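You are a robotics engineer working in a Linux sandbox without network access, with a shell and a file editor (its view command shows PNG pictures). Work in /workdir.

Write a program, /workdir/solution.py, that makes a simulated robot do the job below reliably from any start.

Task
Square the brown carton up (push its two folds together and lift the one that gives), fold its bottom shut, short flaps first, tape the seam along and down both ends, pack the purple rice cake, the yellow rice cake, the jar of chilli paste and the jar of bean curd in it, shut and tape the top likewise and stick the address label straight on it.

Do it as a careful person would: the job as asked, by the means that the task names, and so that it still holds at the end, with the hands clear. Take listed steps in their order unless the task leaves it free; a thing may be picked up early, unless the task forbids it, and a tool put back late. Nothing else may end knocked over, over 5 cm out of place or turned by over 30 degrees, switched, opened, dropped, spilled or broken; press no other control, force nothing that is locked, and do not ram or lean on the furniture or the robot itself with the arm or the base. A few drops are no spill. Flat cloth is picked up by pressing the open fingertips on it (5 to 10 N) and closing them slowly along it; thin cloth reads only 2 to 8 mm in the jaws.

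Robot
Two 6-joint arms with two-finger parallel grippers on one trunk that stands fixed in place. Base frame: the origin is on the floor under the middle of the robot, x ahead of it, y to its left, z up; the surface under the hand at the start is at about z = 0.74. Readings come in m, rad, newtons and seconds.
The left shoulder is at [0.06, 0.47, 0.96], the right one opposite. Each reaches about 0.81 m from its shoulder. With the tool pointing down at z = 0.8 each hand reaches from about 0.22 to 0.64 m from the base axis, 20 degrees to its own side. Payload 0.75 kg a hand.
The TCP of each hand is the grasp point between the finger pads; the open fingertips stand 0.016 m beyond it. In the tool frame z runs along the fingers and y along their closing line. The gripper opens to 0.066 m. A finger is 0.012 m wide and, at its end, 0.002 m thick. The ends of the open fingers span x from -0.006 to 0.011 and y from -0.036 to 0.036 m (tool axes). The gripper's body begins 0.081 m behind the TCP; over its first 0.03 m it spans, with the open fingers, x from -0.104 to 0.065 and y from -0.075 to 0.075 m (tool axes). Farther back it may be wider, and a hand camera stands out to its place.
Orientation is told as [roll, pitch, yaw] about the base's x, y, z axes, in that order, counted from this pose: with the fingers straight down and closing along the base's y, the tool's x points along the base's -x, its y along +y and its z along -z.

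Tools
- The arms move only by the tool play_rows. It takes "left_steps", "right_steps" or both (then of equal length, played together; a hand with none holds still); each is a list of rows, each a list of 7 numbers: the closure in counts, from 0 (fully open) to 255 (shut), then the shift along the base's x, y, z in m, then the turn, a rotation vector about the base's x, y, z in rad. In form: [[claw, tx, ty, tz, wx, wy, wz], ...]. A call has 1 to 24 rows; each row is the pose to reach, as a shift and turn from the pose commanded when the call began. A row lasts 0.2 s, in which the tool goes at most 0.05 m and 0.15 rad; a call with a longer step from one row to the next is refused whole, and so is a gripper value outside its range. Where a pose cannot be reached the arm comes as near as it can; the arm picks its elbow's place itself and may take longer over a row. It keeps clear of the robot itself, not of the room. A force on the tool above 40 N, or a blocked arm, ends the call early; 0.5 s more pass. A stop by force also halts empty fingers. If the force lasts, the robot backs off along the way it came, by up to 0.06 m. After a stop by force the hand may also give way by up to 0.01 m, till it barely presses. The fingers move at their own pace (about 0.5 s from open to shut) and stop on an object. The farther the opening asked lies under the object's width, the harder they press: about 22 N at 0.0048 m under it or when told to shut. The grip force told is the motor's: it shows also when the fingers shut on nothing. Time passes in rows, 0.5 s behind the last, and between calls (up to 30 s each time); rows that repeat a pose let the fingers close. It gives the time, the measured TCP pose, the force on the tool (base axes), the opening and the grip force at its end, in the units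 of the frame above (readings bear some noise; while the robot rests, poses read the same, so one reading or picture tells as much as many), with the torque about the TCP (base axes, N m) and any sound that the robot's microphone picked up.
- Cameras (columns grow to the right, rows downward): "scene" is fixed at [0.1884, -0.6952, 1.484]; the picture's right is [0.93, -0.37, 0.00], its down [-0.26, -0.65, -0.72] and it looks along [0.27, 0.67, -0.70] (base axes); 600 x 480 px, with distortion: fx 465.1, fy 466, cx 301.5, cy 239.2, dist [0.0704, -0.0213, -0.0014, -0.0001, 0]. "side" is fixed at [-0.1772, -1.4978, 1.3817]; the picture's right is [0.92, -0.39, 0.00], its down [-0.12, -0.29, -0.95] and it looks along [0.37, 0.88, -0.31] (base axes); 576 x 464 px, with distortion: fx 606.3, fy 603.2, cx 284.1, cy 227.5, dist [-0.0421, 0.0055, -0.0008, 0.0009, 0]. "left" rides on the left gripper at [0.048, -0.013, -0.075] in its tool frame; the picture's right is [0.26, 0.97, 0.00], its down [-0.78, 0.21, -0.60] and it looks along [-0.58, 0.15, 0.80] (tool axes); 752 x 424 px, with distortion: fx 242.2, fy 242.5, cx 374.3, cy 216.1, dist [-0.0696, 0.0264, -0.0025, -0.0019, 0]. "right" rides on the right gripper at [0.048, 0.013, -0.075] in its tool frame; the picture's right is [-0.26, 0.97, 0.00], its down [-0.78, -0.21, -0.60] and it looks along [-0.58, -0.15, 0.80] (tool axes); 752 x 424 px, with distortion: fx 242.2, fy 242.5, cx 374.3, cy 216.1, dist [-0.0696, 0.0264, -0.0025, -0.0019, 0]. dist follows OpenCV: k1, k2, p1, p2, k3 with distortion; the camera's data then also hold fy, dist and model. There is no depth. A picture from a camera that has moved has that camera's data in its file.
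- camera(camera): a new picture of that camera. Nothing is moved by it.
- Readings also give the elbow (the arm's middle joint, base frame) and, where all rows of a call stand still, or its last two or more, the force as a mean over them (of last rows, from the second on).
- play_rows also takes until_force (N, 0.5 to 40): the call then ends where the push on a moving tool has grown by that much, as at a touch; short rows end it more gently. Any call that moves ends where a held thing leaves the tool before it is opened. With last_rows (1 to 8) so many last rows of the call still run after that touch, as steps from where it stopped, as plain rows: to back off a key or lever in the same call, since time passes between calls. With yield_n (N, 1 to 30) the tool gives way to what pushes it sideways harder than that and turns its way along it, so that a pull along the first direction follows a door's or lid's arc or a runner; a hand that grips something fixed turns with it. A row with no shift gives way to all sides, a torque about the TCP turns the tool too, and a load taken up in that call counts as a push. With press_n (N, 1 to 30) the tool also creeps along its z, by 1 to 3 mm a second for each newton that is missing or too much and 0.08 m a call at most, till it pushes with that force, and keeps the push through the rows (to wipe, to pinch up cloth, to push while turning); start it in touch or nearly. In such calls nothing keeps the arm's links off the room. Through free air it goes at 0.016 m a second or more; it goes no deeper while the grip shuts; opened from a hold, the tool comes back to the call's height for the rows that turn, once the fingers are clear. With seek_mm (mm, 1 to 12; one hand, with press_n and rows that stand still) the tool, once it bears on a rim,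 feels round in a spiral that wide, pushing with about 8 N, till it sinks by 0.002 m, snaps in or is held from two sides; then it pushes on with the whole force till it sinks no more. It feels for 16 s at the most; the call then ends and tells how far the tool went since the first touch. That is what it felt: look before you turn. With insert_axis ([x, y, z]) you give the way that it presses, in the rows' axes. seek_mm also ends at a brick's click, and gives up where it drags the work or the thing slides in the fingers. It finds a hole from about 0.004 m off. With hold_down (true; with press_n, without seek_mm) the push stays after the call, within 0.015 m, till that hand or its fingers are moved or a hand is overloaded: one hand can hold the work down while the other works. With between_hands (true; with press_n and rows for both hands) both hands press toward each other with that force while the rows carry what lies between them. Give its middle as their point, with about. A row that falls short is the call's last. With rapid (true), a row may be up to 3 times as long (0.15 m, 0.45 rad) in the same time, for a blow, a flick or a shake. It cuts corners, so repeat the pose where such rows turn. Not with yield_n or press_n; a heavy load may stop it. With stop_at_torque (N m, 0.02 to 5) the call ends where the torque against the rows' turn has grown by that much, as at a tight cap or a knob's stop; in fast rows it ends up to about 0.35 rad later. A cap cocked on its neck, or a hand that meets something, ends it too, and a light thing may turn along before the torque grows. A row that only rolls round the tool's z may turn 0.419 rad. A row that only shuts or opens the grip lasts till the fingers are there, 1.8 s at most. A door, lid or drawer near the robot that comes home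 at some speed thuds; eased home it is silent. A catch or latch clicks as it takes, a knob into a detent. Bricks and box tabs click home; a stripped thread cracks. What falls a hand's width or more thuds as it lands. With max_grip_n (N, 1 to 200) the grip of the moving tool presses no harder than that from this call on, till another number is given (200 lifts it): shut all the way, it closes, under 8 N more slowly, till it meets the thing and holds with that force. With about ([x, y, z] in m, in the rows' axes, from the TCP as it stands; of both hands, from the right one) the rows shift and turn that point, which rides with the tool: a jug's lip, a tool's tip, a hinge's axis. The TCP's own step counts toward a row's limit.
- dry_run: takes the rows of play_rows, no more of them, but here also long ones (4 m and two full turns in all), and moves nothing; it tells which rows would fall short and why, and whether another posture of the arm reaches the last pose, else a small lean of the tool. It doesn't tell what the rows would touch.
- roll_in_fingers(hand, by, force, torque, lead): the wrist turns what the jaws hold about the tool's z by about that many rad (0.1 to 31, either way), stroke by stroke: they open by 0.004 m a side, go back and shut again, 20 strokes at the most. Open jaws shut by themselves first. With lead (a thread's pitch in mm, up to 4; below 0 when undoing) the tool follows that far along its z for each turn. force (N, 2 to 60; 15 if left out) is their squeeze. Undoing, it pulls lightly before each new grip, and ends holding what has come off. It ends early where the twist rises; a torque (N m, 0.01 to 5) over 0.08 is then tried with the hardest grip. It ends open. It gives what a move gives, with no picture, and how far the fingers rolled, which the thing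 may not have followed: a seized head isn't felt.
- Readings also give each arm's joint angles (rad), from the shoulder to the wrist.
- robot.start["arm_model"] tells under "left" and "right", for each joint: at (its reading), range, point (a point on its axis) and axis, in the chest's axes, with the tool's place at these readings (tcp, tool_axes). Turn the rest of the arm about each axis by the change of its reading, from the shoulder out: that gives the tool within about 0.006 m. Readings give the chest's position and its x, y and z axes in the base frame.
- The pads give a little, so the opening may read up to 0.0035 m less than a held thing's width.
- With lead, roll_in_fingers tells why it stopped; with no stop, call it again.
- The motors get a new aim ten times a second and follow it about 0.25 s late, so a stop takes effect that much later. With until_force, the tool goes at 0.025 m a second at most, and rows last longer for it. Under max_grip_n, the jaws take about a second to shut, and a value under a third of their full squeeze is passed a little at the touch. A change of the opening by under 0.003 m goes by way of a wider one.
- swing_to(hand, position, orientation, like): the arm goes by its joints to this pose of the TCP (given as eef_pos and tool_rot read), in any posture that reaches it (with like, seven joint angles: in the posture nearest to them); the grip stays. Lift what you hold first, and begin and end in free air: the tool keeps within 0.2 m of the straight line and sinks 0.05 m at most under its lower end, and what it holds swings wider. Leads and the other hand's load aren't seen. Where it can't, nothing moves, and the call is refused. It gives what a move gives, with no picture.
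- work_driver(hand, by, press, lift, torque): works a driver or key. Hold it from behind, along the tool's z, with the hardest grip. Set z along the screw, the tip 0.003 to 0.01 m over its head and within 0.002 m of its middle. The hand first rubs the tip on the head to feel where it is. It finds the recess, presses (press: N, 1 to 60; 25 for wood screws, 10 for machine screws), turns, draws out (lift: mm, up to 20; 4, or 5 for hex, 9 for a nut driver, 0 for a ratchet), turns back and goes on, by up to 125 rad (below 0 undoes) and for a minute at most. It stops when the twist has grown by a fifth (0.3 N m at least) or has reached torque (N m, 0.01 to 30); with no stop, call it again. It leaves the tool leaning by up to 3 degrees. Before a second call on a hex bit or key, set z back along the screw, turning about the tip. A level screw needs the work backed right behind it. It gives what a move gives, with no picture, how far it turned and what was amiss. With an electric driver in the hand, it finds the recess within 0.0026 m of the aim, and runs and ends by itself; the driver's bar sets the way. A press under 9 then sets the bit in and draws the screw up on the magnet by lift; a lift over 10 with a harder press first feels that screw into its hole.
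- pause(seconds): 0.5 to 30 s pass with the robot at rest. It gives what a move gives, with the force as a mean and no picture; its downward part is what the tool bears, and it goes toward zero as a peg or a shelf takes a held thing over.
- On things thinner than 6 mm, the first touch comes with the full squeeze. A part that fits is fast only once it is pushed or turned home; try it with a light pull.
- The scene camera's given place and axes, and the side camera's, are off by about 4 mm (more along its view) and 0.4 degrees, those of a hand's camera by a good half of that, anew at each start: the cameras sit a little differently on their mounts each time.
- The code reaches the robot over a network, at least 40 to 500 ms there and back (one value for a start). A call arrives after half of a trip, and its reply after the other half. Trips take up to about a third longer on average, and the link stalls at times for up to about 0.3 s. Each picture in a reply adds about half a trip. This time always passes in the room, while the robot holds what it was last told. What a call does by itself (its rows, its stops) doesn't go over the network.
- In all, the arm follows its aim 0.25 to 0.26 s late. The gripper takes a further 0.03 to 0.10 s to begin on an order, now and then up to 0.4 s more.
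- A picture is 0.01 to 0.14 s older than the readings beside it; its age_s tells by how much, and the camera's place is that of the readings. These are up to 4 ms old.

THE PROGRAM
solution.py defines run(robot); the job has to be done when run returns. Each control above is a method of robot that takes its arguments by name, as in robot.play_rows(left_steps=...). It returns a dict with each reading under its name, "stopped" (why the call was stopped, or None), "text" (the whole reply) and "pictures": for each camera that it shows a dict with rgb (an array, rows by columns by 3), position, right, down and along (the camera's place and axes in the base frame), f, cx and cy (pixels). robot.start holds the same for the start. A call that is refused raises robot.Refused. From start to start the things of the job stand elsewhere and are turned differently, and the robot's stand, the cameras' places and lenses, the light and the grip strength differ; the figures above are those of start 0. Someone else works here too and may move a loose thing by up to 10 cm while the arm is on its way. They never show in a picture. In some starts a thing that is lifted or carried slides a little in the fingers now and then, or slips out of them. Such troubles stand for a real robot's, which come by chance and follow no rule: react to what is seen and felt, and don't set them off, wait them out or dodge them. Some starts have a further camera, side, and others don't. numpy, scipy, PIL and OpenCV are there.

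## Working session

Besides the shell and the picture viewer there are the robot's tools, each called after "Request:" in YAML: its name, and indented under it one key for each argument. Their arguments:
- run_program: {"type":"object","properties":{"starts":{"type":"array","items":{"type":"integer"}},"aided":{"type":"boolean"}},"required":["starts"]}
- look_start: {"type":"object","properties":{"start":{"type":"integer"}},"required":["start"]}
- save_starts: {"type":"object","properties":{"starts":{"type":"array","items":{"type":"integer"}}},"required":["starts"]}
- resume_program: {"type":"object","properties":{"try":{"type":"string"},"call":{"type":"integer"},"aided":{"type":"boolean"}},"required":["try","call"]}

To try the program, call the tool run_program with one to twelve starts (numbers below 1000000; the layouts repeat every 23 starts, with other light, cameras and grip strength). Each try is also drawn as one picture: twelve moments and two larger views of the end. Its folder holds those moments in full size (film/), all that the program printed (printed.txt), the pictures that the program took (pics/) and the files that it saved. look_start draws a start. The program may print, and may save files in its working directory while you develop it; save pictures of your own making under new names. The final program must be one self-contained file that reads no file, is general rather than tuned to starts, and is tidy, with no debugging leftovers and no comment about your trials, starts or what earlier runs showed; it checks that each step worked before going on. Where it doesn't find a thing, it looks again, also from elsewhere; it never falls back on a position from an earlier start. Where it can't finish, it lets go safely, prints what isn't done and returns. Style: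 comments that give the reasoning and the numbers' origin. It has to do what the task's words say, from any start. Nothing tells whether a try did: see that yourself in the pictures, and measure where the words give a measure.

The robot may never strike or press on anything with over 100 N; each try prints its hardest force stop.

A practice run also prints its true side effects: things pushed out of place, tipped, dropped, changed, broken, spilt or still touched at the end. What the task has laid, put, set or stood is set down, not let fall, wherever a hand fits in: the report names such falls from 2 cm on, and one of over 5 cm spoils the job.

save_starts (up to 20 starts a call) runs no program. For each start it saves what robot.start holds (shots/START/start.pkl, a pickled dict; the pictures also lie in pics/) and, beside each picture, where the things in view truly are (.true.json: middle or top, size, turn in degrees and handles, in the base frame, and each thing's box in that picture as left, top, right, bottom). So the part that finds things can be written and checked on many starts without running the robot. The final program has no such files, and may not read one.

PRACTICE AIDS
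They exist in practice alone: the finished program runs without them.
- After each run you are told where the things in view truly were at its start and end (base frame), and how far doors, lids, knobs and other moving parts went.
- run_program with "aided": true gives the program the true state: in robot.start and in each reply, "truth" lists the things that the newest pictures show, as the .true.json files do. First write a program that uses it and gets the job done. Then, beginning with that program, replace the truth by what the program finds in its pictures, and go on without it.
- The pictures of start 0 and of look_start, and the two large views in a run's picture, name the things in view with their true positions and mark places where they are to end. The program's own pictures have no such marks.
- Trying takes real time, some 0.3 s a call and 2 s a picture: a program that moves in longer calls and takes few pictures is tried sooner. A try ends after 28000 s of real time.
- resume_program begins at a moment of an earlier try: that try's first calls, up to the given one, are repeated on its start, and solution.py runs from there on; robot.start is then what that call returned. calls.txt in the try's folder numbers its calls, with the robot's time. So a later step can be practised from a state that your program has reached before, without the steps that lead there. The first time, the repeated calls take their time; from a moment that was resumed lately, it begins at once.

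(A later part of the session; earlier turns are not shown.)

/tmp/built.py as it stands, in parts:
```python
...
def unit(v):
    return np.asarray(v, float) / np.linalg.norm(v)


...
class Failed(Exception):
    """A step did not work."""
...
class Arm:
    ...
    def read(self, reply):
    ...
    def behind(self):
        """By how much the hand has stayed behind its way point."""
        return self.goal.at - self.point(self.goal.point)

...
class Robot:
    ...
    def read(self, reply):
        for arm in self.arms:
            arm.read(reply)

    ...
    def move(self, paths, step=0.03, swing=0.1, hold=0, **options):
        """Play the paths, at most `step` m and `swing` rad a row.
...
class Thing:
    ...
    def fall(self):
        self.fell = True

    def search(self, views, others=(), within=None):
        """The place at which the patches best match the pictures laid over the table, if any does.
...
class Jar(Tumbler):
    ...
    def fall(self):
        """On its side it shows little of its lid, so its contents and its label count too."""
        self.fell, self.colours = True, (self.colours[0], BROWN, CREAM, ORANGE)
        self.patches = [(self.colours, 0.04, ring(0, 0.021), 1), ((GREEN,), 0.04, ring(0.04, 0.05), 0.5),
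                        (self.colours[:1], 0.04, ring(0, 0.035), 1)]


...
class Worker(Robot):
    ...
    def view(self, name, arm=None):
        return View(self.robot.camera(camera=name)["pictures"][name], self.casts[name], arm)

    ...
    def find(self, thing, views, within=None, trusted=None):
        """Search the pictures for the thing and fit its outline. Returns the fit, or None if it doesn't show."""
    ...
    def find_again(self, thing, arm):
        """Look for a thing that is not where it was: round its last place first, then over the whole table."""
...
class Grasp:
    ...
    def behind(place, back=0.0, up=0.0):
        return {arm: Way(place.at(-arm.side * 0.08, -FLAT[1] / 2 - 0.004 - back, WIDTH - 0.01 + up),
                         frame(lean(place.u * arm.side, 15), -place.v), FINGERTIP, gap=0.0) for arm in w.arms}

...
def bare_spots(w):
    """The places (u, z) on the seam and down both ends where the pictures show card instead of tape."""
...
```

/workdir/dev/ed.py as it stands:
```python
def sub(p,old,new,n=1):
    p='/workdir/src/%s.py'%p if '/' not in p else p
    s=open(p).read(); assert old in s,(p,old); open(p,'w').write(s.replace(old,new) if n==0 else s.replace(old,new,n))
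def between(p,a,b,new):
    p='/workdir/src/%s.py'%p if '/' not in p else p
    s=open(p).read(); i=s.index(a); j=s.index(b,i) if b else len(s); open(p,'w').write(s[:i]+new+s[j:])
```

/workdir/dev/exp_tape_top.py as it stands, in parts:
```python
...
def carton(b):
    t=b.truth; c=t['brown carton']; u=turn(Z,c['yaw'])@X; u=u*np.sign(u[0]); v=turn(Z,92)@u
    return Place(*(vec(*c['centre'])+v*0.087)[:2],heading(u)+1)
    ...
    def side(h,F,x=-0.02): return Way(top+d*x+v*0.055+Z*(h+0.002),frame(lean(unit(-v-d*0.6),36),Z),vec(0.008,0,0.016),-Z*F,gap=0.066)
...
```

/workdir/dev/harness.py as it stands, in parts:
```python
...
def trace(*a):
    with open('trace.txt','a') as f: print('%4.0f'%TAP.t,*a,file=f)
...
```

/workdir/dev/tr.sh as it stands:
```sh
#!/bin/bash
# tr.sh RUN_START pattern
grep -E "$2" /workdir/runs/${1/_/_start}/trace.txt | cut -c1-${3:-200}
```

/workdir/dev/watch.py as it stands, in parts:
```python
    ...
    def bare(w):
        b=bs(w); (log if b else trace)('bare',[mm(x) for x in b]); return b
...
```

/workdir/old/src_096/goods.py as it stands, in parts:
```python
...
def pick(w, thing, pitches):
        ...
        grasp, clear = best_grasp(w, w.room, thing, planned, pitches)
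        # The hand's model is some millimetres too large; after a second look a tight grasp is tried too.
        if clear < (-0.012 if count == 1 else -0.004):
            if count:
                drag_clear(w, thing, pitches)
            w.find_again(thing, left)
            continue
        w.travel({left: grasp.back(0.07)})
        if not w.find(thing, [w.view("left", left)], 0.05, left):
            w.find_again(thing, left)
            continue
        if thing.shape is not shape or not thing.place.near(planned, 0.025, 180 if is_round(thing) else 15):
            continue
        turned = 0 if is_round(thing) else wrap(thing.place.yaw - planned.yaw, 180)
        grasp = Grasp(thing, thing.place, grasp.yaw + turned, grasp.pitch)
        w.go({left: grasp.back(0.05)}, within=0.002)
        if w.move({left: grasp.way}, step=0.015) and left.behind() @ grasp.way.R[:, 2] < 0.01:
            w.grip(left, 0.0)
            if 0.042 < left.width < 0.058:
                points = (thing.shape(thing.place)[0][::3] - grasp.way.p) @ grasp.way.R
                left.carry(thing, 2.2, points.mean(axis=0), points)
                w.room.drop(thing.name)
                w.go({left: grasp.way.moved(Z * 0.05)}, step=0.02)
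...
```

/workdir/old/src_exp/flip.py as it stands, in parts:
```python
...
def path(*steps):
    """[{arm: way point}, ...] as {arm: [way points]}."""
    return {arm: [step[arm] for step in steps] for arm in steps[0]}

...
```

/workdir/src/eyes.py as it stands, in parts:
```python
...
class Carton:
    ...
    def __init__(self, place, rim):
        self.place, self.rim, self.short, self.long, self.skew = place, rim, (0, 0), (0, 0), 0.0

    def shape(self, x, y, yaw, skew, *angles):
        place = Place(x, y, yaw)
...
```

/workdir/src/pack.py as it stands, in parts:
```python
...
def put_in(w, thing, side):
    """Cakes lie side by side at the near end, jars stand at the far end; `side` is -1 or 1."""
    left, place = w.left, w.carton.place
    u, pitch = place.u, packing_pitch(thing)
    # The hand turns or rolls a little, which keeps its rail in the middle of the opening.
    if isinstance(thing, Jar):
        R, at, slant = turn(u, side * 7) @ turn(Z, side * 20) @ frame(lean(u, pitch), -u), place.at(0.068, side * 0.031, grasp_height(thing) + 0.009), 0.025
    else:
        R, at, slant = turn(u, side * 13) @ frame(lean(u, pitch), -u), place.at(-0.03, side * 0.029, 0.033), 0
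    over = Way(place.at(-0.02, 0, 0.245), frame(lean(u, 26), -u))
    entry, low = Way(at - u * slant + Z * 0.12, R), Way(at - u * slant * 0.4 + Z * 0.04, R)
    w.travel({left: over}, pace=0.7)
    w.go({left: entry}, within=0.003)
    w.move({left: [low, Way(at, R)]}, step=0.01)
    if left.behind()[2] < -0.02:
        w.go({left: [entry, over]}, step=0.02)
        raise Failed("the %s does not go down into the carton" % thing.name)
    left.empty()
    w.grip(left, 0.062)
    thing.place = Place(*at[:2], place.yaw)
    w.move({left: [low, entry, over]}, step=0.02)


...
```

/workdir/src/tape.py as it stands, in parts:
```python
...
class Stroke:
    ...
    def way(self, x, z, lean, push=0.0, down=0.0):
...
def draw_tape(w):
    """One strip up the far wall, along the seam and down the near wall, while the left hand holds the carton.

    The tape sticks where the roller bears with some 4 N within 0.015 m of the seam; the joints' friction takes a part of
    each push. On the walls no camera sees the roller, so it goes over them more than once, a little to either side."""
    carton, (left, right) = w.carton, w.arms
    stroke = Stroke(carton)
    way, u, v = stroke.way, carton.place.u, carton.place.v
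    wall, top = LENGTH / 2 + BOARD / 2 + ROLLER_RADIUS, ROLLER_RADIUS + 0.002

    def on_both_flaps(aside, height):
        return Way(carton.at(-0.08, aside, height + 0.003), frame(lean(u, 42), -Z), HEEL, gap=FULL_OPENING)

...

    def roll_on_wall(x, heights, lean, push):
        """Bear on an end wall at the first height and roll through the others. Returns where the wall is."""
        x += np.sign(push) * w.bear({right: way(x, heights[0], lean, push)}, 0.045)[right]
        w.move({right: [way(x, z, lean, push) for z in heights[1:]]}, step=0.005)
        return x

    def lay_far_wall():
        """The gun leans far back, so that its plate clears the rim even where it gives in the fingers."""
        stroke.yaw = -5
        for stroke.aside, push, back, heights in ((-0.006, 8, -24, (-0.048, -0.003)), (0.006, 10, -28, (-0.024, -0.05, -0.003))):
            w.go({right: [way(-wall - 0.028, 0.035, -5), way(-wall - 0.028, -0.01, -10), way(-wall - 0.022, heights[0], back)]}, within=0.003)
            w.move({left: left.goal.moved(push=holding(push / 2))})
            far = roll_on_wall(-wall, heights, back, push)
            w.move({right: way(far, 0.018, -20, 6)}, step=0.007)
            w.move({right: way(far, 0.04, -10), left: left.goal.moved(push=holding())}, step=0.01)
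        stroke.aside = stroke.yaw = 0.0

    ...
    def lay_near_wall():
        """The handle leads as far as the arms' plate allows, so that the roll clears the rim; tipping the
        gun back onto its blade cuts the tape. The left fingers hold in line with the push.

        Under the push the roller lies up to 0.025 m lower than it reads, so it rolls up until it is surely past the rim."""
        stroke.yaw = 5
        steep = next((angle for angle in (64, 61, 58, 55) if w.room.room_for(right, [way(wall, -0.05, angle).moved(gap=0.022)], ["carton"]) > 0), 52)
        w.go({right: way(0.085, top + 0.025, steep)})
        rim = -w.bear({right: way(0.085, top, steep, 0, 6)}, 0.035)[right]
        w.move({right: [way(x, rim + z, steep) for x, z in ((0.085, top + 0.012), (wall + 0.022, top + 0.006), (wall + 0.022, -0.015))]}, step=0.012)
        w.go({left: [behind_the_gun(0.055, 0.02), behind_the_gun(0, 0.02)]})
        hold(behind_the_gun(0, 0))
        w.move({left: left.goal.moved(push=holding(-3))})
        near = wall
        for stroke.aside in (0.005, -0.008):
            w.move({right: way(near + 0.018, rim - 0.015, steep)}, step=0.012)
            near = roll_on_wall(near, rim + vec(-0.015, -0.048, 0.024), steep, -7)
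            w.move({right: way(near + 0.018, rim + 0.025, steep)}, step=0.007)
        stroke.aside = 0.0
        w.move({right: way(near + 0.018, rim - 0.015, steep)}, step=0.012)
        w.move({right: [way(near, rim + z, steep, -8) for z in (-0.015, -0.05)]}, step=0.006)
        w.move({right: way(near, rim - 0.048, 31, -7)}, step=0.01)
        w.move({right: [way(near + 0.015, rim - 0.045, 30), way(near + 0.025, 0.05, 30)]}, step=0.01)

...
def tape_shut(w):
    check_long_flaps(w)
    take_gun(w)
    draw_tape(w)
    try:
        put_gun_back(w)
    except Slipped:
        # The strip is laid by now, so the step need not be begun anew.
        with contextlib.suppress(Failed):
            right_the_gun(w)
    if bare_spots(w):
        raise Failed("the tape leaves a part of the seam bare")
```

```bash
cd /workdir; grep -E "^ *(430|431|432|455|478)\b" runs/096_start71/calls.txt | cut -c1-400; grep -n "!" runs/096_start71/trace.txt | cut -c1-220 | tail; python3 dev/show.py 096_71 472 473 474 405 >/dev/null; for r in runs/09[16]_*; do grep -h "put_in:19" $r/trace.txt | awk -v r=$r '{printf "%s %s | ", $6,$7} END {print r}'; done
```

```text
430 767.3 s play_rows
431 770.7 s play_rows
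432 774.0 s play_rows
455 810.2 s play_rows
478 848.9 s play_rows
e1,0,-2 F0,0,-1 | e0,-3,9 F-3,3,10 | e0,-2,2 F-4,5,-1 | e3,-2,8 F0,3,0 | runs/091_start56
e-1,-1,3 F-1,0,-2 | e-3,-5,8 F-3,0,8 | e-2,-1,5 F-4,4,-1 | e0,0,1 F-3,4,-1 | runs/091_start57
e-1,0,-1 F0,0,-2 | e0,-1,7 F-2,5,8 | e-2,-1,2 F-3,5,-1 | e3,-3,14 F-5,9,7 | runs/091_start58
e-1,-2,6 F-3,4,6 | e0,0,2 F0,2,3 | e-3,-2,1 F-3,3,1 | e0,-1,2 F-3,6,0 | runs/091_start59
runs/091_start60
runs/091_start61
e1,2,0 F0,0,-1 | e-3,-3,8 F-3,1,7 | e2,-2,3 F-4,4,0 | e1,0,4 F-4,7,1 | runs/091_start62
e2,0,3 F-1,0,3 | e0,0,9 F-2,4,8 | e1,-5,13 F-4,4,4 | e1,2,2 F-5,7,1 | runs/091_start64
e-1,-1,1 F0,0,0 | e1,-3,8 F-2,0,6 | e8,-11,21 F-3,4,8 | e3,-9,21 F-4,3,6 | e1,-4,9 F-5,7,4 | e5,-5,16 F-3,4,5 | runs/091_start66
e1,2,-2 F0,0,-2 | e1,1,8 F-1,1,8 | e0,0,0 F-4,5,0 | e8,0,13 F-3,8,6 | runs/091_start69
e-1,1,0 F0,0,0 | e0,0,4 F-1,0,3 | e-1,-4,3 F-4,5,2 | e4,-2,12 F-5,7,4 | runs/091_start70
e-1,1,-1 F0,1,1 | e-1,-6,13 F-3,3,11 | e-1,-1,3 F-4,6,1 | e4,-4,9 F-6,6,4 | runs/091_start75
runs/096_start60
e0,1,0 F0,0,0 | e0,2,3 F-2,3,3 | e-1,-2,0 F-5,5,-1 | e4,0,5 F-2,4,3 | runs/096_start63
e-2,1,1 F0,-1,-1 | e1,1,1 F-2,2,4 | e1,0,0 F-3,5,-1 | e7,0,14 F-3,5,4 | runs/096_start65
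e-1,0,0 F0,0,0 | e-3,-7,9 F-2,1,7 | e2,-3,3 F-2,2,0 | e2,-1,4 F-3,6,1 | runs/096_start67
e0,-1,0 F1,-1,-1 | e0,-3,10 F-2,0,7 | e-1,-3,3 F-4,6,0 | e0,-2,4 F-5,7,0 | runs/096_start68
e0,0,0 F0,-1,-1 | e-3,-7,15 F-4,3,11 | e-1,-1,4 F-4,6,0 | e-12,-15,21 F-2,2,2 | e-9,-14,21 F1,-4,1 | e-8,-12,22 F2,-3,1 | runs/096_start71
e-2,-1,0 F1,-1,-1 | e-3,-3,6 F-2,2,7 | e-1,-2,3 F-4,5,0 | e5,-1,13 F-5,8,6 | runs/096_start72
e0,1,2 F-1,1,4 | e1,-2,7 F-2,1,6 | e-2,-1,0 F-3,4,-1 | e1,1,1 F-4,6,2 | runs/096_start73
e-1,0,-1 F-1,0,-1 | e3,1,5 F0,4,6 | e-2,-2,1 F-4,4,-1 | e3,0,5 F-4,5,1 | runs/096_start74
e0,3,0 F0,1,4 | e6,2,4 F1,2,6 | e0,-1,4 F-4,6,3 | runs/096_start76
e-1,0,0 F0,-1,-1 | e4,-3,8 F-3,1,8 | e-1,0,3 F-4,6,-1 | e1,2,4 F-3,3,0 | runs/096_start77
e-1,-1,0 F1,-1,0 | e0,-3,6 F-2,1,5 | e-1,-2,1 F-3,4,0 | e4,-1,4 F-3,4,0 | runs/096_start78
```

View /workdir/pics/t.png

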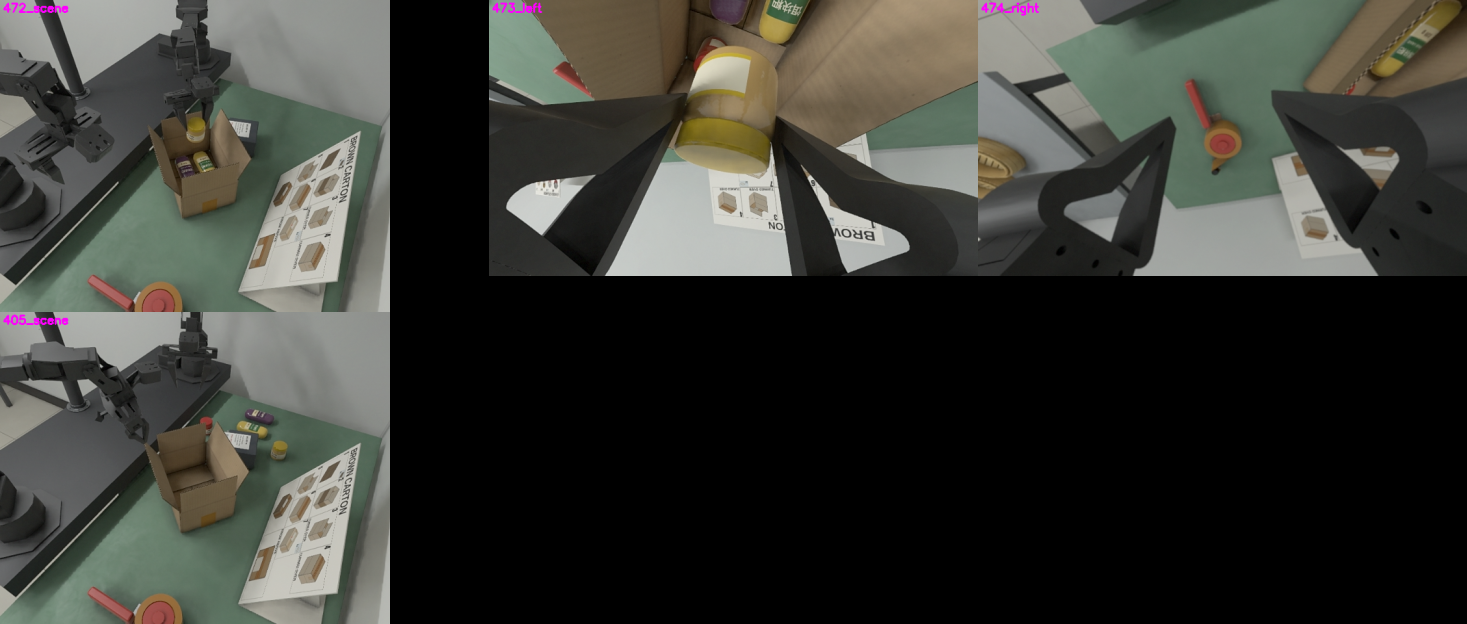

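```bash
cd /workdir; python3 - <<'E'
import re,glob
for r in sorted(glob.glob('runs/09[16]_*')):
    L=open(r+'/trace.txt').read().split('\n'); out=[];cur=[]
    for i,l in enumerate(L):
        m=re.search(r"true roll_on_wall:(\d+) \('(-?\d+),(-?\d+),(-?\d+)', array\(\[ *(\S+), +(\S+)\]\), (-?\d+)\) w([\d.]+)",l)
        if m:
            g=re.search(r'g(\d+)',L[i+1]); far=int(m[2])>0
            if int(m[1])%2==1 or True: cur.append(('F' if far else 'N')+'%s/%.1f'%(m[3],float(m[8])-21.9))
            G=g and g[1]
        if 'bare_spots' in l and cur: print(r[5:].replace('start',''),'g',G,' '.join(cur)); cur=[]
        if ' bare [' in l: print('      ',l[:100])
E
```

```text
091_56 g None F-3/1.7 F-5/1.7 F5/1.9 F-7/4.3 N8/3.1 N5/3.1 N-5/3.0 N-6/3.0
        609 bare []
091_56 g None F-1/2.4 F-2/2.3 F-4/2.4 F4/2.3 F-9/5.3 N-2/2.7 N-1/2.4 N0/2.6 N-16/2.8 N-15/2.6
       1062 bare []
091_57 g None F5/1.4 F6/1.3 F2/1.9 F11/2.4 F11/2.3 F5/3.1 N15/1.4 N13/1.4 N15/1.4 N3/1.2 N3/1.2
        713 bare []
091_58 g None F1/1.3 F-2/1.4 F7/2.6 F4/2.5 N11/0.7 N12/0.7 N8/1.4 N-3/1.6 N-6/1.9
        590 bare []
091_58 g None F-6/1.3 F-7/1.4 F-3/2.8 F2/2.8 N3/1.0 N2/0.9 N-1/1.4 N-14/1.5 N-14/1.6 N-17/1.5
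       1036 bare []
091_59 g None F-1/1.6 F-2/1.6 F8/1.7 F1/2.1 N13/1.3 N12/1.3 N11/1.1 N1/1.4 N-3/0.8
        743 bare []
091_59 g None F0/1.6 F3/1.6 F1/1.6 F10/1.9 F10/2.1 F4/2.5 N12/1.7 N12/1.7 N12/2.5 N-1/2.1 N-3/2.5
       1506 bare []
091_62 g None F-4/1.4 F-5/1.4 F-10/1.4 F1/2.0 F-2/2.0 F-1/2.0 N16/1.2 N16/1.4 N3/1.6 N3/1.6
        827 bare []
091_62 g None F-7/1.0 F-5/1.0 F5/0.9 F5/1.1 N19/0.8 N18/0.8 N20/0.7 N5/0.8 N5/0.7
       1292 bare []
091_64 g None F-1/1.4 F-3/1.6 F5/2.3 F5/2.3 N17/0.8 N14/1.7 N5/2.0 N5/1.9 N4/1.4
        588 bare []
091_64 g None F-3/1.2 F-8/2.1 F-3/2.9 F-5/2.9 N4/1.6 N5/1.7 N4/1.5 N-7/2.0 N-4/1.6
       1037 bare []
091_66 g None F-3/1.2 F-3/1.2 F5/1.8 F6/1.8 N16/0.8 N14/0.6 N4/0.6 N1/0.6
        553 bare []
091_66 g None F0/1.2 F-3/1.2 F5/1.6 F7/1.6 F5/1.6 N9/0.7 N14/0.8 N0/0.8 N1/0.5
       1130 bare []
091_69 g None F4/1.4 F-5/1.8 F6/2.0 F1/2.8 N8/1.7 N5/1.6 N3/1.6 N-5/1.4 N-7/1.8
        560 bare []
091_69 g None F4/1.1 F-2/1.2 F12/1.8 F3/2.4 N2/2.2 N2/2.2 N4/1.8 N-3/1.6 N-5/1.7
       1030 bare []
091_70 g None F-1/1.4 F-5/1.4 F1/2.8 F-2/2.5 F0/2.5 N4/0.8 N6/1.1 N-8/1.2 N-7/1.6
        650 bare []
091_70 g None F0/1.3 F1/1.3 F11/1.8 F8/1.8 F1/2.3 N8/1.0 N8/1.1 N-7/1.1 N-5/1.1
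       1147 bare []
091_75 g None F0/1.3 F-1/1.3 F1/2.1 F1/2.8 N-1/1.7 N-1/1.6 N-1/1.4 N-11/1.4 N-11/1.4 N-13/1.1
        561 bare []
091_75 g None F-3/1.5 F-3/1.6 F-5/1.9 F12/1.3 F2/3.2 F0/3.3 F-4/3.4 N1/1.2 N4/1.2 N0/1.1 N-12/1.1 N-16/1.1
       1140 bare []
096_60 g 20 F6/2.2 F0/3.2 F-5/5.2 F-6/5.7 N-28/4.0 N-27/4.6 N-42/4.8 N-46/5.4 N-45/6.1
        555 bare ['-122,-12', '-122,-30', '-122,-46']
096_60 g 20 F2/2.6 F-6/3.7 F-10/5.1 F-14/6.3 N-65/1.4 N-64/2.3 N-80/2.0 N-83/3.6 N-84/4.5
        761 bare ['-122,-12', '-122,-30', '-122,-46']
096_60 g 20 F-1/2.3 F-7/3.3 F-9/4.5 F-15/6.1 N-22/4.2 N-23/5.2 N-38/4.7 N-37/5.3
        975 bare ['-122,-12', '-122,-30', '-122,-46']
096_63 g 33 F6/1.1 F7/1.0 F17/1.4 F14/1.9 N7/1.1 N7/0.9 N-4/1.0 N-5/1.0 N-6/1.0
        575 bare []
096_63 g 33 F4/0.8 F3/0.8 F2/0.8 F16/1.4 F14/1.5 N12/0.9 N12/0.9 N11/0.8 N-1/1.1 N0/0.9
       1033 bare []
096_65 g 33 F-8/1.6 F-10/1.8 F-5/1.9 F-5/2.3 N17/0.2 N16/0.3 N10/1.3 N0/1.4 N0/1.6 N-4/1.6
        677 bare []
096_65 g 33 F-5/1.7 F-10/2.1 F-1/2.8 F-3/2.5 N1/1.4 N3/1.5 N-10/1.5 N-10/1.8 N-9/1.7
       1182 bare []
096_67 g 22 F-1/1.6 F-9/2.7 F-10/3.0 F-19/5.6 N13/3.3 N11/3.4 N0/3.4 N-2/4.0
        568 bare []
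096_67 g 22 F-12/2.9 F-14/2.9 F-8/3.5 F-17/5.4 N4/3.4 N2/3.8 N-10/3.7 N-12/4.1
       1069 bare []
096_68 g 32 F-1/1.6 F-3/2.1 F5/2.4 F0/3.3 N6/1.9 N1/1.8 N-10/2.3 N-7/2.2
        617 bare []
096_68 g 30 F-9/1.9 F-8/2.7 F-2/3.1 F-8/3.7 N0/2.2 N-1/2.1 N-15/2.0 N-15/2.4 N-18/2.2
       1082 bare []
096_71 g 27 F2/1.2 F2/1.2 F14/1.5 F12/1.7 N16/1.0 N17/0.6 N5/1.1 N3/1.3
        573 bare []
096_72 g 33 F3/1.5 F0/1.8 F11/1.9 F4/2.2 N5/1.4 N4/1.5 N-10/1.8 N-12/1.8 N-9/1.8
        616 bare []
096_72 g 34 F6/1.4 F5/1.4 F10/2.3 F8/2.3 N4/1.4 N4/1.7 N-10/1.7 N-10/1.7 N-6/1.7
       1108 bare []
096_73 g 27 F-7/2.2 F-10/2.2 F-1/2.5 F-12/4.3 N23/0.7 N22/2.2 N16/2.2 N6/2.3 N6/2.6 N0/3.3
        737 bare []
096_73 g 27 F-10/1.7 F-13/2.5 F-5/2.3 F-14/3.7 N9/1.5 N8/1.8 N-3/1.9 N-4/2.0 N-5/2.6
       1227 bare ['122,-30']
096_73 g 27 F-10/2.1 F-10/2.3 F-3/2.9 F-6/3.2 N13/1.6 N10/1.9 N-3/2.1 N-3/2.2 N-3/2.9
       1442 bare []
096_74 g 33 F1/1.6 F1/1.7 F7/1.9 F6/2.2 N14/1.2 N10/1.1 N2/1.2 N-1/1.1
        625 bare []
096_74 g 33 F-1/1.4 F-4/1.6 F6/2.3 F5/2.3 N9/1.0 N12/1.0 N-3/0.9 N-3/0.9 N-5/0.7
       1098 bare []
096_76 g 27 F-1/2.3 F-4/2.0 F3/2.4 F-3/3.7 N-1/2.0 N0/2.0 N-13/2.0 N-15/2.2 N-19/2.8
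        607 bare []
096_77 g 33 F-2/1.5 F-7/1.5 F3/2.3 F-4/3.1 N14/1.4 N13/1.7 N0/1.6 N0/1.7 N4/1.8
        660 bare []
096_77 g 33 F-2/1.3 F-6/2.1 F2/3.0 F-3/3.0 N-1/1.6 N2/1.7 N-9/1.1 N-9/1.1 N-9/2.1
       1144 bare []
096_78 g 29 F-4/1.9 F-4/1.9 F3/2.5 F-3/3.7 N8/1.6 N5/1.5 N-7/1.6 N-9/2.3 N-9/2.5
        611 bare []
096_78 g 29 F-7/2.1 F-7/2.1 F-2/2.8 F-7/3.8 N-1/2.1 N-1/1.6 N-15/1.6 N-15/2.2 N-16/3.0
       1053 bare []
```

```bash
cd /workdir; dev/tr.sh 096_60 "true (lay_top:29|lay_near|roll_on)" 120 | awk '$1>660' | cut -c1-100 | grep -v "('1[34]"; for s in 67 76 78 63 73; do echo $s; dev/tr.sh 096_$s "true (lay_top:292|lay_near_wall:306|roll_on_wall:262 \('-)" 120 | cut -c9-80; done
```

```text
 663    true lay_top:290 ('47,-3,15', array([-1.,  2.]), 11) w22.1 ('318,-154,881', 90) 
 670    true lay_top:292 ('-69,-5,14', array([1., 3.]), 22) w23.1 ('321,-150,881', 90) 
 686    true lay_near_wall:306 ('-68,-52,17', array([-8., 17.]), 73) w23.5 ('320,-152,881', 90) 
 696    true roll_on_wall:262 ('-140,-65,-53', array([-25.,   5.]), 53) w23.3 ('319,-150,881', 90) 
 702    true roll_on_wall:263 ('-140,-64,-17', array([-26.,   5.]), 52) w24.2 ('319,-150,881', 90) 
 706    true roll_on_wall:262 ('-140,-80,-53', array([-24.,   6.]), 53) w23.9 ('319,-150,881', 90) 
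 707    true roll_on_wall:262 ('-142,-83,-59', array([-26.,   6.]), 49) w25.5 ('319,-150,881', 90) 
 712    true roll_on_wall:263 ('-141,-84,-28', array([-28.,   6.]), 47) w26.4 ('319,-150,881', 90) 
 718    true lay_near_wall:318 ('-143,-89,-87', array([-30.,   8.]), 48) w25.9 ('319,-150,881', 90) 
 721    true lay_near_wall:319 ('-165,-100,-37', array([-20.,  27.]), 13) w25.9 ('319,-150,881', 90)
 875    true lay_top:290 ('53,-1,14', array([-3., -0.]), 12) w21.8 ('317,-145,881', 90) 
 881    true lay_top:292 ('-83,2,14', array([-1.,  1.]), 17) w21.8 ('319,-142,881', 90) 
 899    true lay_near_wall:306 ('-59,-13,14', array([ 2., 10.]), 72) w24.1 ('319,-142,881', 90) 
 909    true roll_on_wall:262 ('-137,-22,-67', array([-13.,  -2.]), 51) w26.1 ('320,-141,881', 90) 
 915    true roll_on_wall:263 ('-137,-23,-30', array([-16.,  -3.]), 50) w27.1 ('320,-141,881', 90) 
 919    true roll_on_wall:262 ('-138,-38,-70', array([-14.,  -2.]), 51) w26.6 ('320,-141,881', 90) 
 925    true roll_on_wall:263 ('-137,-37,-33', array([-16.,  -3.]), 50) w27.2 ('320,-141,881', 90) 
 931    true lay_near_wall:318 ('-138,-32,-103', array([-17.,  -4.]), 49) w28.1 ('320,-141,881', 90)
 934    true lay_near_wall:319 ('-177,-25,-68', array([-13.,   3.]), 16) w27.6 ('320,-141,881', 90) 
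67
true lay_top:292 ('-74,6,13', array([-6.,  0.]), 15) w21.7 ('343,-147,88
true lay_near_wall:306 ('-66,6,14', array([-1., -4.]), 67) w23.1 ('342,-
true roll_on_wall:262 ('-133,13,-42', array([-7., -8.]), 53) w25.2 ('341
true roll_on_wall:262 ('-134,0,-48', array([-10., -10.]), 51) w25.3 ('34
true lay_top:292 ('-77,-2,12', array([-5.,  0.]), 14) w21.7 ('360,-106,7
true lay_near_wall:306 ('-74,0,13', array([ 1., -4.]), 61) w22.2 ('361,-
true lay_near_wall:306 ('-74,-1,12', array([ 1., -4.]), 60) w22.0 ('361,
true roll_on_wall:262 ('-137,4,-31', array([-7., -9.]), 49) w25.3 ('361,
true roll_on_wall:262 ('-138,-10,-35', array([-8., -9.]), 48) w25.6 ('36
76
true lay_top:292 ('-82,2,13', array([-2., -0.]), 16) w21.9 ('341,-152,88
true lay_near_wall:306 ('-92,-2,13', array([ 2., -0.]), 64) w22.2 ('341,
true roll_on_wall:262 ('-134,-1,-28', array([-2., -1.]), 56) w23.9 ('339
true roll_on_wall:262 ('-134,-13,-29', array([-2., -1.]), 56) w23.9 ('33
true roll_on_wall:262 ('-134,-15,-29', array([-2., -2.]), 55) w24.1 ('34
78
true lay_top:292 ('-79,5,13', array([-2., -0.]), 20) w21.7 ('337,-137,88
true lay_near_wall:306 ('-83,6,13', array([ 3., -0.]), 71) w22.6 ('335,-
true roll_on_wall:262 ('-134,8,-36', array([ 0., -1.]), 60) w23.5 ('336,
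true roll_on_wall:262 ('-134,-7,-42', array([-1., -1.]), 58) w23.5 ('336
true roll_on_wall:262 ('-134,-9,-41', array([-2., -2.]), 57) w24.2 ('336
true lay_top:292 ('-87,4,11', array([ 0., -0.]), 19) w21.6 ('342,-94,797
true lay_near_wall:306 ('-86,3,12', array([ 5., -0.]), 64) w22.5 ('342,-
true roll_on_wall:262 ('-136,-1,-40', array([-0., -2.]), 52) w24.0 ('342
true roll_on_wall:262 ('-136,-15,-42', array([-1., -2.]), 51) w23.5 ('34
true roll_on_wall:262 ('-136,-15,-42', array([ 0., -2.]), 51) w24.1 ('34
63
true lay_top:292 ('-65,2,13', array([ 2., -0.]), 20) w21.4 ('336,-145,88
true lay_near_wall:306 ('-70,0,12', array([5., 2.]), 69) w21.9 ('335,-14
true roll_on_wall:262 ('-136,7,-32', array([9., 3.]), 60) w23.0 ('335,-1
true roll_on_wall:262 ('-135,-4,-32', array([8., 2.]), 60) w22.9 ('335,-
true roll_on_wall:262 ('-136,-5,-27', array([7., 2.]), 60) w22.9 ('335,-
true lay_top:292 ('-76,4,11', array([ 2., -0.]), 20) w21.9 ('361,-104,79
true lay_near_wall:306 ('-79,4,11', array([6., 1.]), 64) w21.9 ('361,-10
true lay_near_wall:306 ('-81,2,11', array([6., 1.]), 63) w21.9 ('361,-10
true roll_on_wall:262 ('-139,12,-20', array([9., 1.]), 57) w22.8 ('363,-
true roll_on_wall:262 ('-139,12,-14', array([8., 1.]), 58) w22.8 ('363,-
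true roll_on_wall:262 ('-138,-1,-21', array([8., 2.]), 58) w23.0 ('363,-
73
true lay_top:292 ('-70,3,14', array([-1., -1.]), 20) w21.6 ('342,-139,88
true lay_near_wall:306 ('-98,16,14', array([ 6., -5.]), 64) w21.6 ('340,
true lay_near_wall:306 ('-96,17,13', array([ 6., -5.]), 65) w21.9 ('340,
true roll_on_wall:262 ('-132,23,-12', array([ 4., -5.]), 62) w22.6 ('340
true roll_on_wall:262 ('-133,22,-21', array([ 2., -6.]), 59) w24.1 ('340
true roll_on_wall:262 ('-132,6,-26', array([-1., -8.]), 58) w24.2 ('340,
true roll_on_wall:262 ('-132,6,-26', array([-1., -9.]), 57) w24.5 ('340,
true lay_top:292 ('-75,3,11', array([-1., -1.]), 20) w21.7 ('344,-86,797
true lay_near_wall:306 ('-100,9,13', array([ 5., -4.]), 61) w21.7 ('344,
true lay_near_wall:306 ('-98,12,12', array([ 5., -5.]), 62) w21.9 ('344,
true roll_on_wall:262 ('-137,9,-20', array([ 1., -5.]), 57) w23.4 ('344,
true roll_on_wall:262 ('-137,-3,-25', array([ 1., -5.]), 56) w23.8 ('344
true roll_on_wall:262 ('-137,-4,-26', array([ 1., -6.]), 55) w23.9 ('344
true lay_top:292 ('-75,7,12', array([-0., -1.]), 20) w21.8 ('346,-89,797
true lay_near_wall:306 ('-100,14,13', array([ 6., -5.]), 61) w21.8 ('346
true lay_near_wall:306 ('-99,17,12', array([ 7., -5.]), 62) w21.9 ('346,
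true roll_on_wall:262 ('-139,13,-21', array([ 2., -5.]), 56) w23.5 ('346
true roll_on_wall:262 ('-138,-3,-26', array([-0., -5.]), 55) w24.0 ('347
true roll_on_wall:262 ('-138,-3,-26', array([ 1., -6.]), 55) w24.1 ('347
```

```bash
cd /workdir; python3 - <<'E'
import sys; sys.path.insert(0,'dev')
from ed import *
sub('goods','''        if not w.find(thing, [w.view("left", left)], 0.05, left):
            w.find_again(thing, left)
            continue
        if thing.shape is not shape''','''        if not w.find(thing, [w.view("left", left)], 0.05, left):
            # From afar a jar on its side can pass for an upright one.
            if count:
                thing.fall()
            w.find_again(thing, left)
            continue
        if thing.shape is not shape''')
sub('pack','''    if left.behind()[2] < -0.02:
        w.go''','''    # The outstretched arm is soft: a flap that brushes the hand holds it up by 0.003 m a newton.
    for push in (3, 6):
        if left.behind()[2] < -0.011:
            w.move({left: Way(at, R, push=-Z * push)})
    if left.behind()[2] < -0.02:
        w.go''')
between('tape','    def roll_on_wall(','    def lay_far_wall','''    def roll_on_wall(x, heights, lean, push, pry):
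        """Bear on an end wall at the first height and roll through the others. Returns where the wall is.

        The way point creeps on from short of the wall, which adds some 1 N a step, until the arm bears with the
        whole push or the gun pries the fingers apart by `pry`; beyond that it would pivot between them."""
        inward, widest = np.sign(push), right.width + pry
        x -= inward * 0.012
        for _ in range(16):
            w.move({right: way(x, heights[0], lean, push)}, step=0.006)
            ahead = -right.behind() @ unit(right.goal.push) * (right.width < widest)
            x += inward * min(ahead, 0.004)
            if abs(ahead) < 0.003:
                w.move({right: [way(x, z, lean, push) for z in heights[1:]]}, step=0.005)
                return x
        raise Failed("the roller finds no wall to bear on")

''')
E
grep -n "def between" -A8 dev/ed.py; sed -n 252,285p src/tape.py
```

```text
4:def between(p,a,b,new):
5-    p='/workdir/src/%s.py'%p if '/' not in p else p
6-    s=open(p).read(); i=s.index(a); j=s.index(b,i) if b else len(s); open(p,'w').write(s[:i]+new+s[j:])
        """The left hand's push, with a part against that of the roller."""
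        return u * brace - Z * 13

    def hold(way):
        """The last step goes down, so that the joints' friction adds to the push."""
        w.bear({left: way.moved(push=-Z * 9)}, 0.025)
        w.move({left: left.goal.moved(-Z * 0.002, push=holding())})

    def roll_on_wall(x, heights, lean, push, pry):
        """Bear on an end wall at the first height and roll through the others. Returns where the wall is.

        The way point creeps on from short of the wall, which adds some 1 N a step, until the arm bears with the
        whole push or the gun pries the fingers apart by `pry`; beyond that it would pivot between them."""
        inward, widest = np.sign(push), right.width + pry
        x -= inward * 0.012
        for _ in range(16):
            w.move({right: way(x, heights[0], lean, push)}, step=0.006)
            ahead = -right.behind() @ unit(right.goal.push) * (right.width < widest)
            x += inward * min(ahead, 0.004)
            if abs(ahead) < 0.003:
                w.move({right: [way(x, z, lean, push) for z in heights[1:]]}, step=0.005)
                return x
        raise Failed("the roller finds no wall to bear on")

    def lay_far_wall():
        """The gun leans far back, so that its plate clears the rim even where it gives in the fingers."""
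        stroke.yaw = -5
        for stroke.aside, push, back, heights in ((-0.006, 8, -24, (-0.048, -0.003)), (0.006, 10, -28, (-0.024, -0.05, -0.003))):
            w.go({right: [way(-wall - 0.028, 0.035, -5), way(-wall - 0.028, -0.01, -10), way(-wall - 0.022, heights[0], back)]}, within=0.003)
            w.move({left: left.goal.moved(push=holding(push / 2))})
            far = roll_on_wall(-wall, heights, back, push)
            w.move({right: way(far, 0.018, -20, 6)}, step=0.007)
            w.move({right: way(far, 0.04, -10), left: left.goal.moved(push=holding())}, step=0.01)
        stroke.aside = stroke.yaw = 0.0
```

```bash
cd /workdir; python3 - <<'E'
import sys; sys.path.insert(0,'dev')
from ed import *
sub('tape','far = roll_on_wall(-wall, heights, back, push)','far = roll_on_wall(-wall, heights, back, push, 0.0024)')
sub('tape','''        for stroke.aside in (0.005, -0.008):
''','''        for stroke.aside in (0.022, -0.022, 0.005, -0.008)[0 if any(x < -LENGTH / 2 for x, _ in carton.bare) else 2:]:
''')
sub('tape','steep, -7)\n            w.move({right: way(near + 0.018, rim + 0.025','steep, -7, 0.0019)\n            w.move({right: way(near + 0.018, rim + 0.025')
sub('tape','''    each push. On the walls no camera sees the roller, so it goes over them more than once, a little to either side."""''',
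'''    each push. On the walls no camera sees the roller, so it goes over them more than once, a little to either side;
    and further to the sides where an earlier strip has left the near wall bare."""''')
sub('tape','''    if bare_spots(w):
        raise''','''    w.carton.bare = bare_spots(w)
    if w.carton.bare:
        raise''')
sub('eyes','''self.skew = place, rim, (0, 0), (0, 0), 0.0
''','''self.skew = place, rim, (0, 0), (0, 0), 0.0
        self.bare = []                          # where the tape was last seen to be missing
''')
E
grep -n "Carton(" src/*.py; grep -n "bare" dev/*.py | head; cat dev/watch.py; cat dev/t_fallen.py | head -30; cat dev/build.py
```

```text
src/square.py:268:        w.carton = Carton(end, UPSIDE_DOWN)
dev/dry.py:68:bs=tape.bare_spots
dev/dry.py:69:def bare(w):
dev/dry.py:73:tape.bare_spots=bare
dev/tapes.py:12:        m=re.match(r" *(\d+) bare (.*)",l)
dev/walls.py:12:        if ' bare ' in l: out+=' bare'+l.split('bare')[1].strip()
dev/watch.py:22:    bs=tape.bare_spots
dev/watch.py:23:    def bare(w):
dev/watch.py:24:        b=bs(w); (log if b else trace)('bare',[mm(x) for x in b]); return b
dev/watch.py:25:    tape.bare_spots=bare
"""extra logging against the truth"""
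from stages import *
import tape, harness
def watch(stroke=True,flaps=False):
    al=tape.Stroke.align
    def align(s,w,rolling=False):
        lk=w.look; got=[]; w.look=lambda *a: got.append(lk(*a)) or got[-1]
        pre=dict(carton=copy.deepcopy(w.carton),p=w.right.p,R=w.right.R,point=w.right.goal.point,in_hand=s.in_hand.copy(),rolling=rolling,lp=w.left.p,lR=w.left.R)
        try: return align2(s,w,rolling)
        finally:
            del w.look; P=true_carton(w)
            dump('align',dict(pre,views=[slim(v) for v in got[0]],gun=true_gun(w),true=P and P.values,angles=angles()))
    def align2(s,w,rolling=False):
        r0=s.roller.copy(); here=lambda: w.right.point(w.right.goal.point+s.roller-r0); before=here(); r=al(s,w,rolling); t=true_roller(w)
        loc=lambda p: w.carton.place.local(p)-Z*w.carton.rim
        trace('align'+'R'*rolling,'moved',mm(loc(here())-loc(before)),'left over',t and mm(t[0]-loc(here())),'true',t and (mm(t[0]),t[2])); return r
    gb=tape.gap_between_flaps
    def gap(view,carton):
        r=gb(view,carton); P=true_carton(type('W',(),dict(carton=carton))); trace('gap',mm([r]),'true carton off',P and mm(carton.place.local(P.at(-0.08))-vec(-0.08,0,0))); return r
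    tape.gap_between_flaps=gap
    tape.Stroke.align=align
    bs=tape.bare_spots
    def bare(w):
        b=bs(w); (log if b else trace)('bare',[mm(x) for x in b]); return b
    tape.bare_spots=bare
    mv=Robot.move
    def watched(w,paths,**k):
        r=mv(w,paths,**k); c=caller()
        if stroke and c.startswith(('lay_','roll_on')) and w.right in listed(paths) and w.right.goal.push.any() and traceback.extract_stack()[-2].name!='bear' and not c.startswith('lay_far'):
            w.look(); t=true_roller(w); trace('   true',c,t and (mm(t[0]),t[1].round(),t[2]),'w%.1f'%(w.right.width*1e3),now('brown carton') and (mm(now('brown carton')['centre']),now('brown carton')['tilt']),'')
        if c.startswith('start_short') and (k.get('hold') or flaps):
            w.look(); P=true_carton(w); log('   flaps',c,P and (mm(w.carton.place.local(P.centre)[:2]),round(wrap(P.yaw-w.carton.place.yaw,180))),(now('brown carton') or {}).get('tilt'),angles())
        return r
    Robot.move=watched
    import label
    sl=label.see_label
    def see(w,shape,spread,views):
        r=sl(w,shape,spread,views); t=now('address label'); P=true_carton(w)
        log('label',None if r is None else (mm(r[:3] if len(r)>3 else r[:2]),(r[3:] if len(r)>3 else r[2:]).round()),'true',t and P and (mm(P.local(vec(*t['centre']))-Z*w.carton.rim),round(wrap(t['yaw']-P.yaw,180)),t['tilt'])); return r
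    label.see_label=see
import sys,glob,os; sys.path[:0]=['/workdir/dev','/workdir/src']
from vis import *
from eyes import *
def views(run,ns):
    d='/workdir/runs/'+run.replace('_','_start'); out=[]
    for n in ns:
        f=glob.glob(d+'/pics/%03d_*.png'%n)[0]; name=f.split('_')[-1]
        out.append(run_view(f,colour_cast(cam.load(d+'/pics/000_'+name)['rgb'])))
    return out
ims=[]
for run,ns,true in [('091_57',(601,602),(0.55,-0.399,160)),('091_57',(604,605),(0.55,-0.399,160)),('091_57',(617,618),(0.498,-0.379,0)),('091_57',(620,621),(0.498,-0.379,0)),('091_57',(608,),(0.55,-0.399,160)),('091_61',(392,393),(0.449,-0.513,137)),('091_61',(395,396),(0.449,-0.513,137)),('091_61',(398,399),(0.449,-0.513,137)),('091_61',(367,),None)]:
    V=views(run,ns); g=Gun(); g.fall(); p=g.search(V)
    if p is None: print(run,ns,'none'); continue
    out=''
    for s in GUN_POSES:
        g.face=s; f=Thing.fit(g,V,[p]); out+=' %d:%d/%.2f'%(s.roll,f.support,f.agreement)
    f=g.fit(V,[p]); print(run,ns,true,p.values.round(3),'->',f.values.round(3),g.shape.roll,out)
    ims.append(draw(f.corrected(V[-1]),f.parts))
sheet(ims,3,0.6)
#!/usr/bin/env python3
"""concatenate src/ into one file"""
import re,sys
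order='core sight room motion eyes goods square fold pack tape label job'.split()
head=open('/workdir/src/header.txt').read()
body=[]
for n in order:
    s=open('/workdir/src/%s.py'%n).read()
    s=re.sub(r'^from (%s) import \*\n'%'|'.join(order),'',s,flags=re.M)
    s=re.sub(r'^.*# dev\n','',s,flags=re.M)
    body.append(s.strip('\n'))
out=head+'\n\n\n'.join(body)+'\n'
open(sys.argv[1] if len(sys.argv)>1 else '/workdir/solution.py','w').write(out)
print(len(out.split('\n')),'lines')
```

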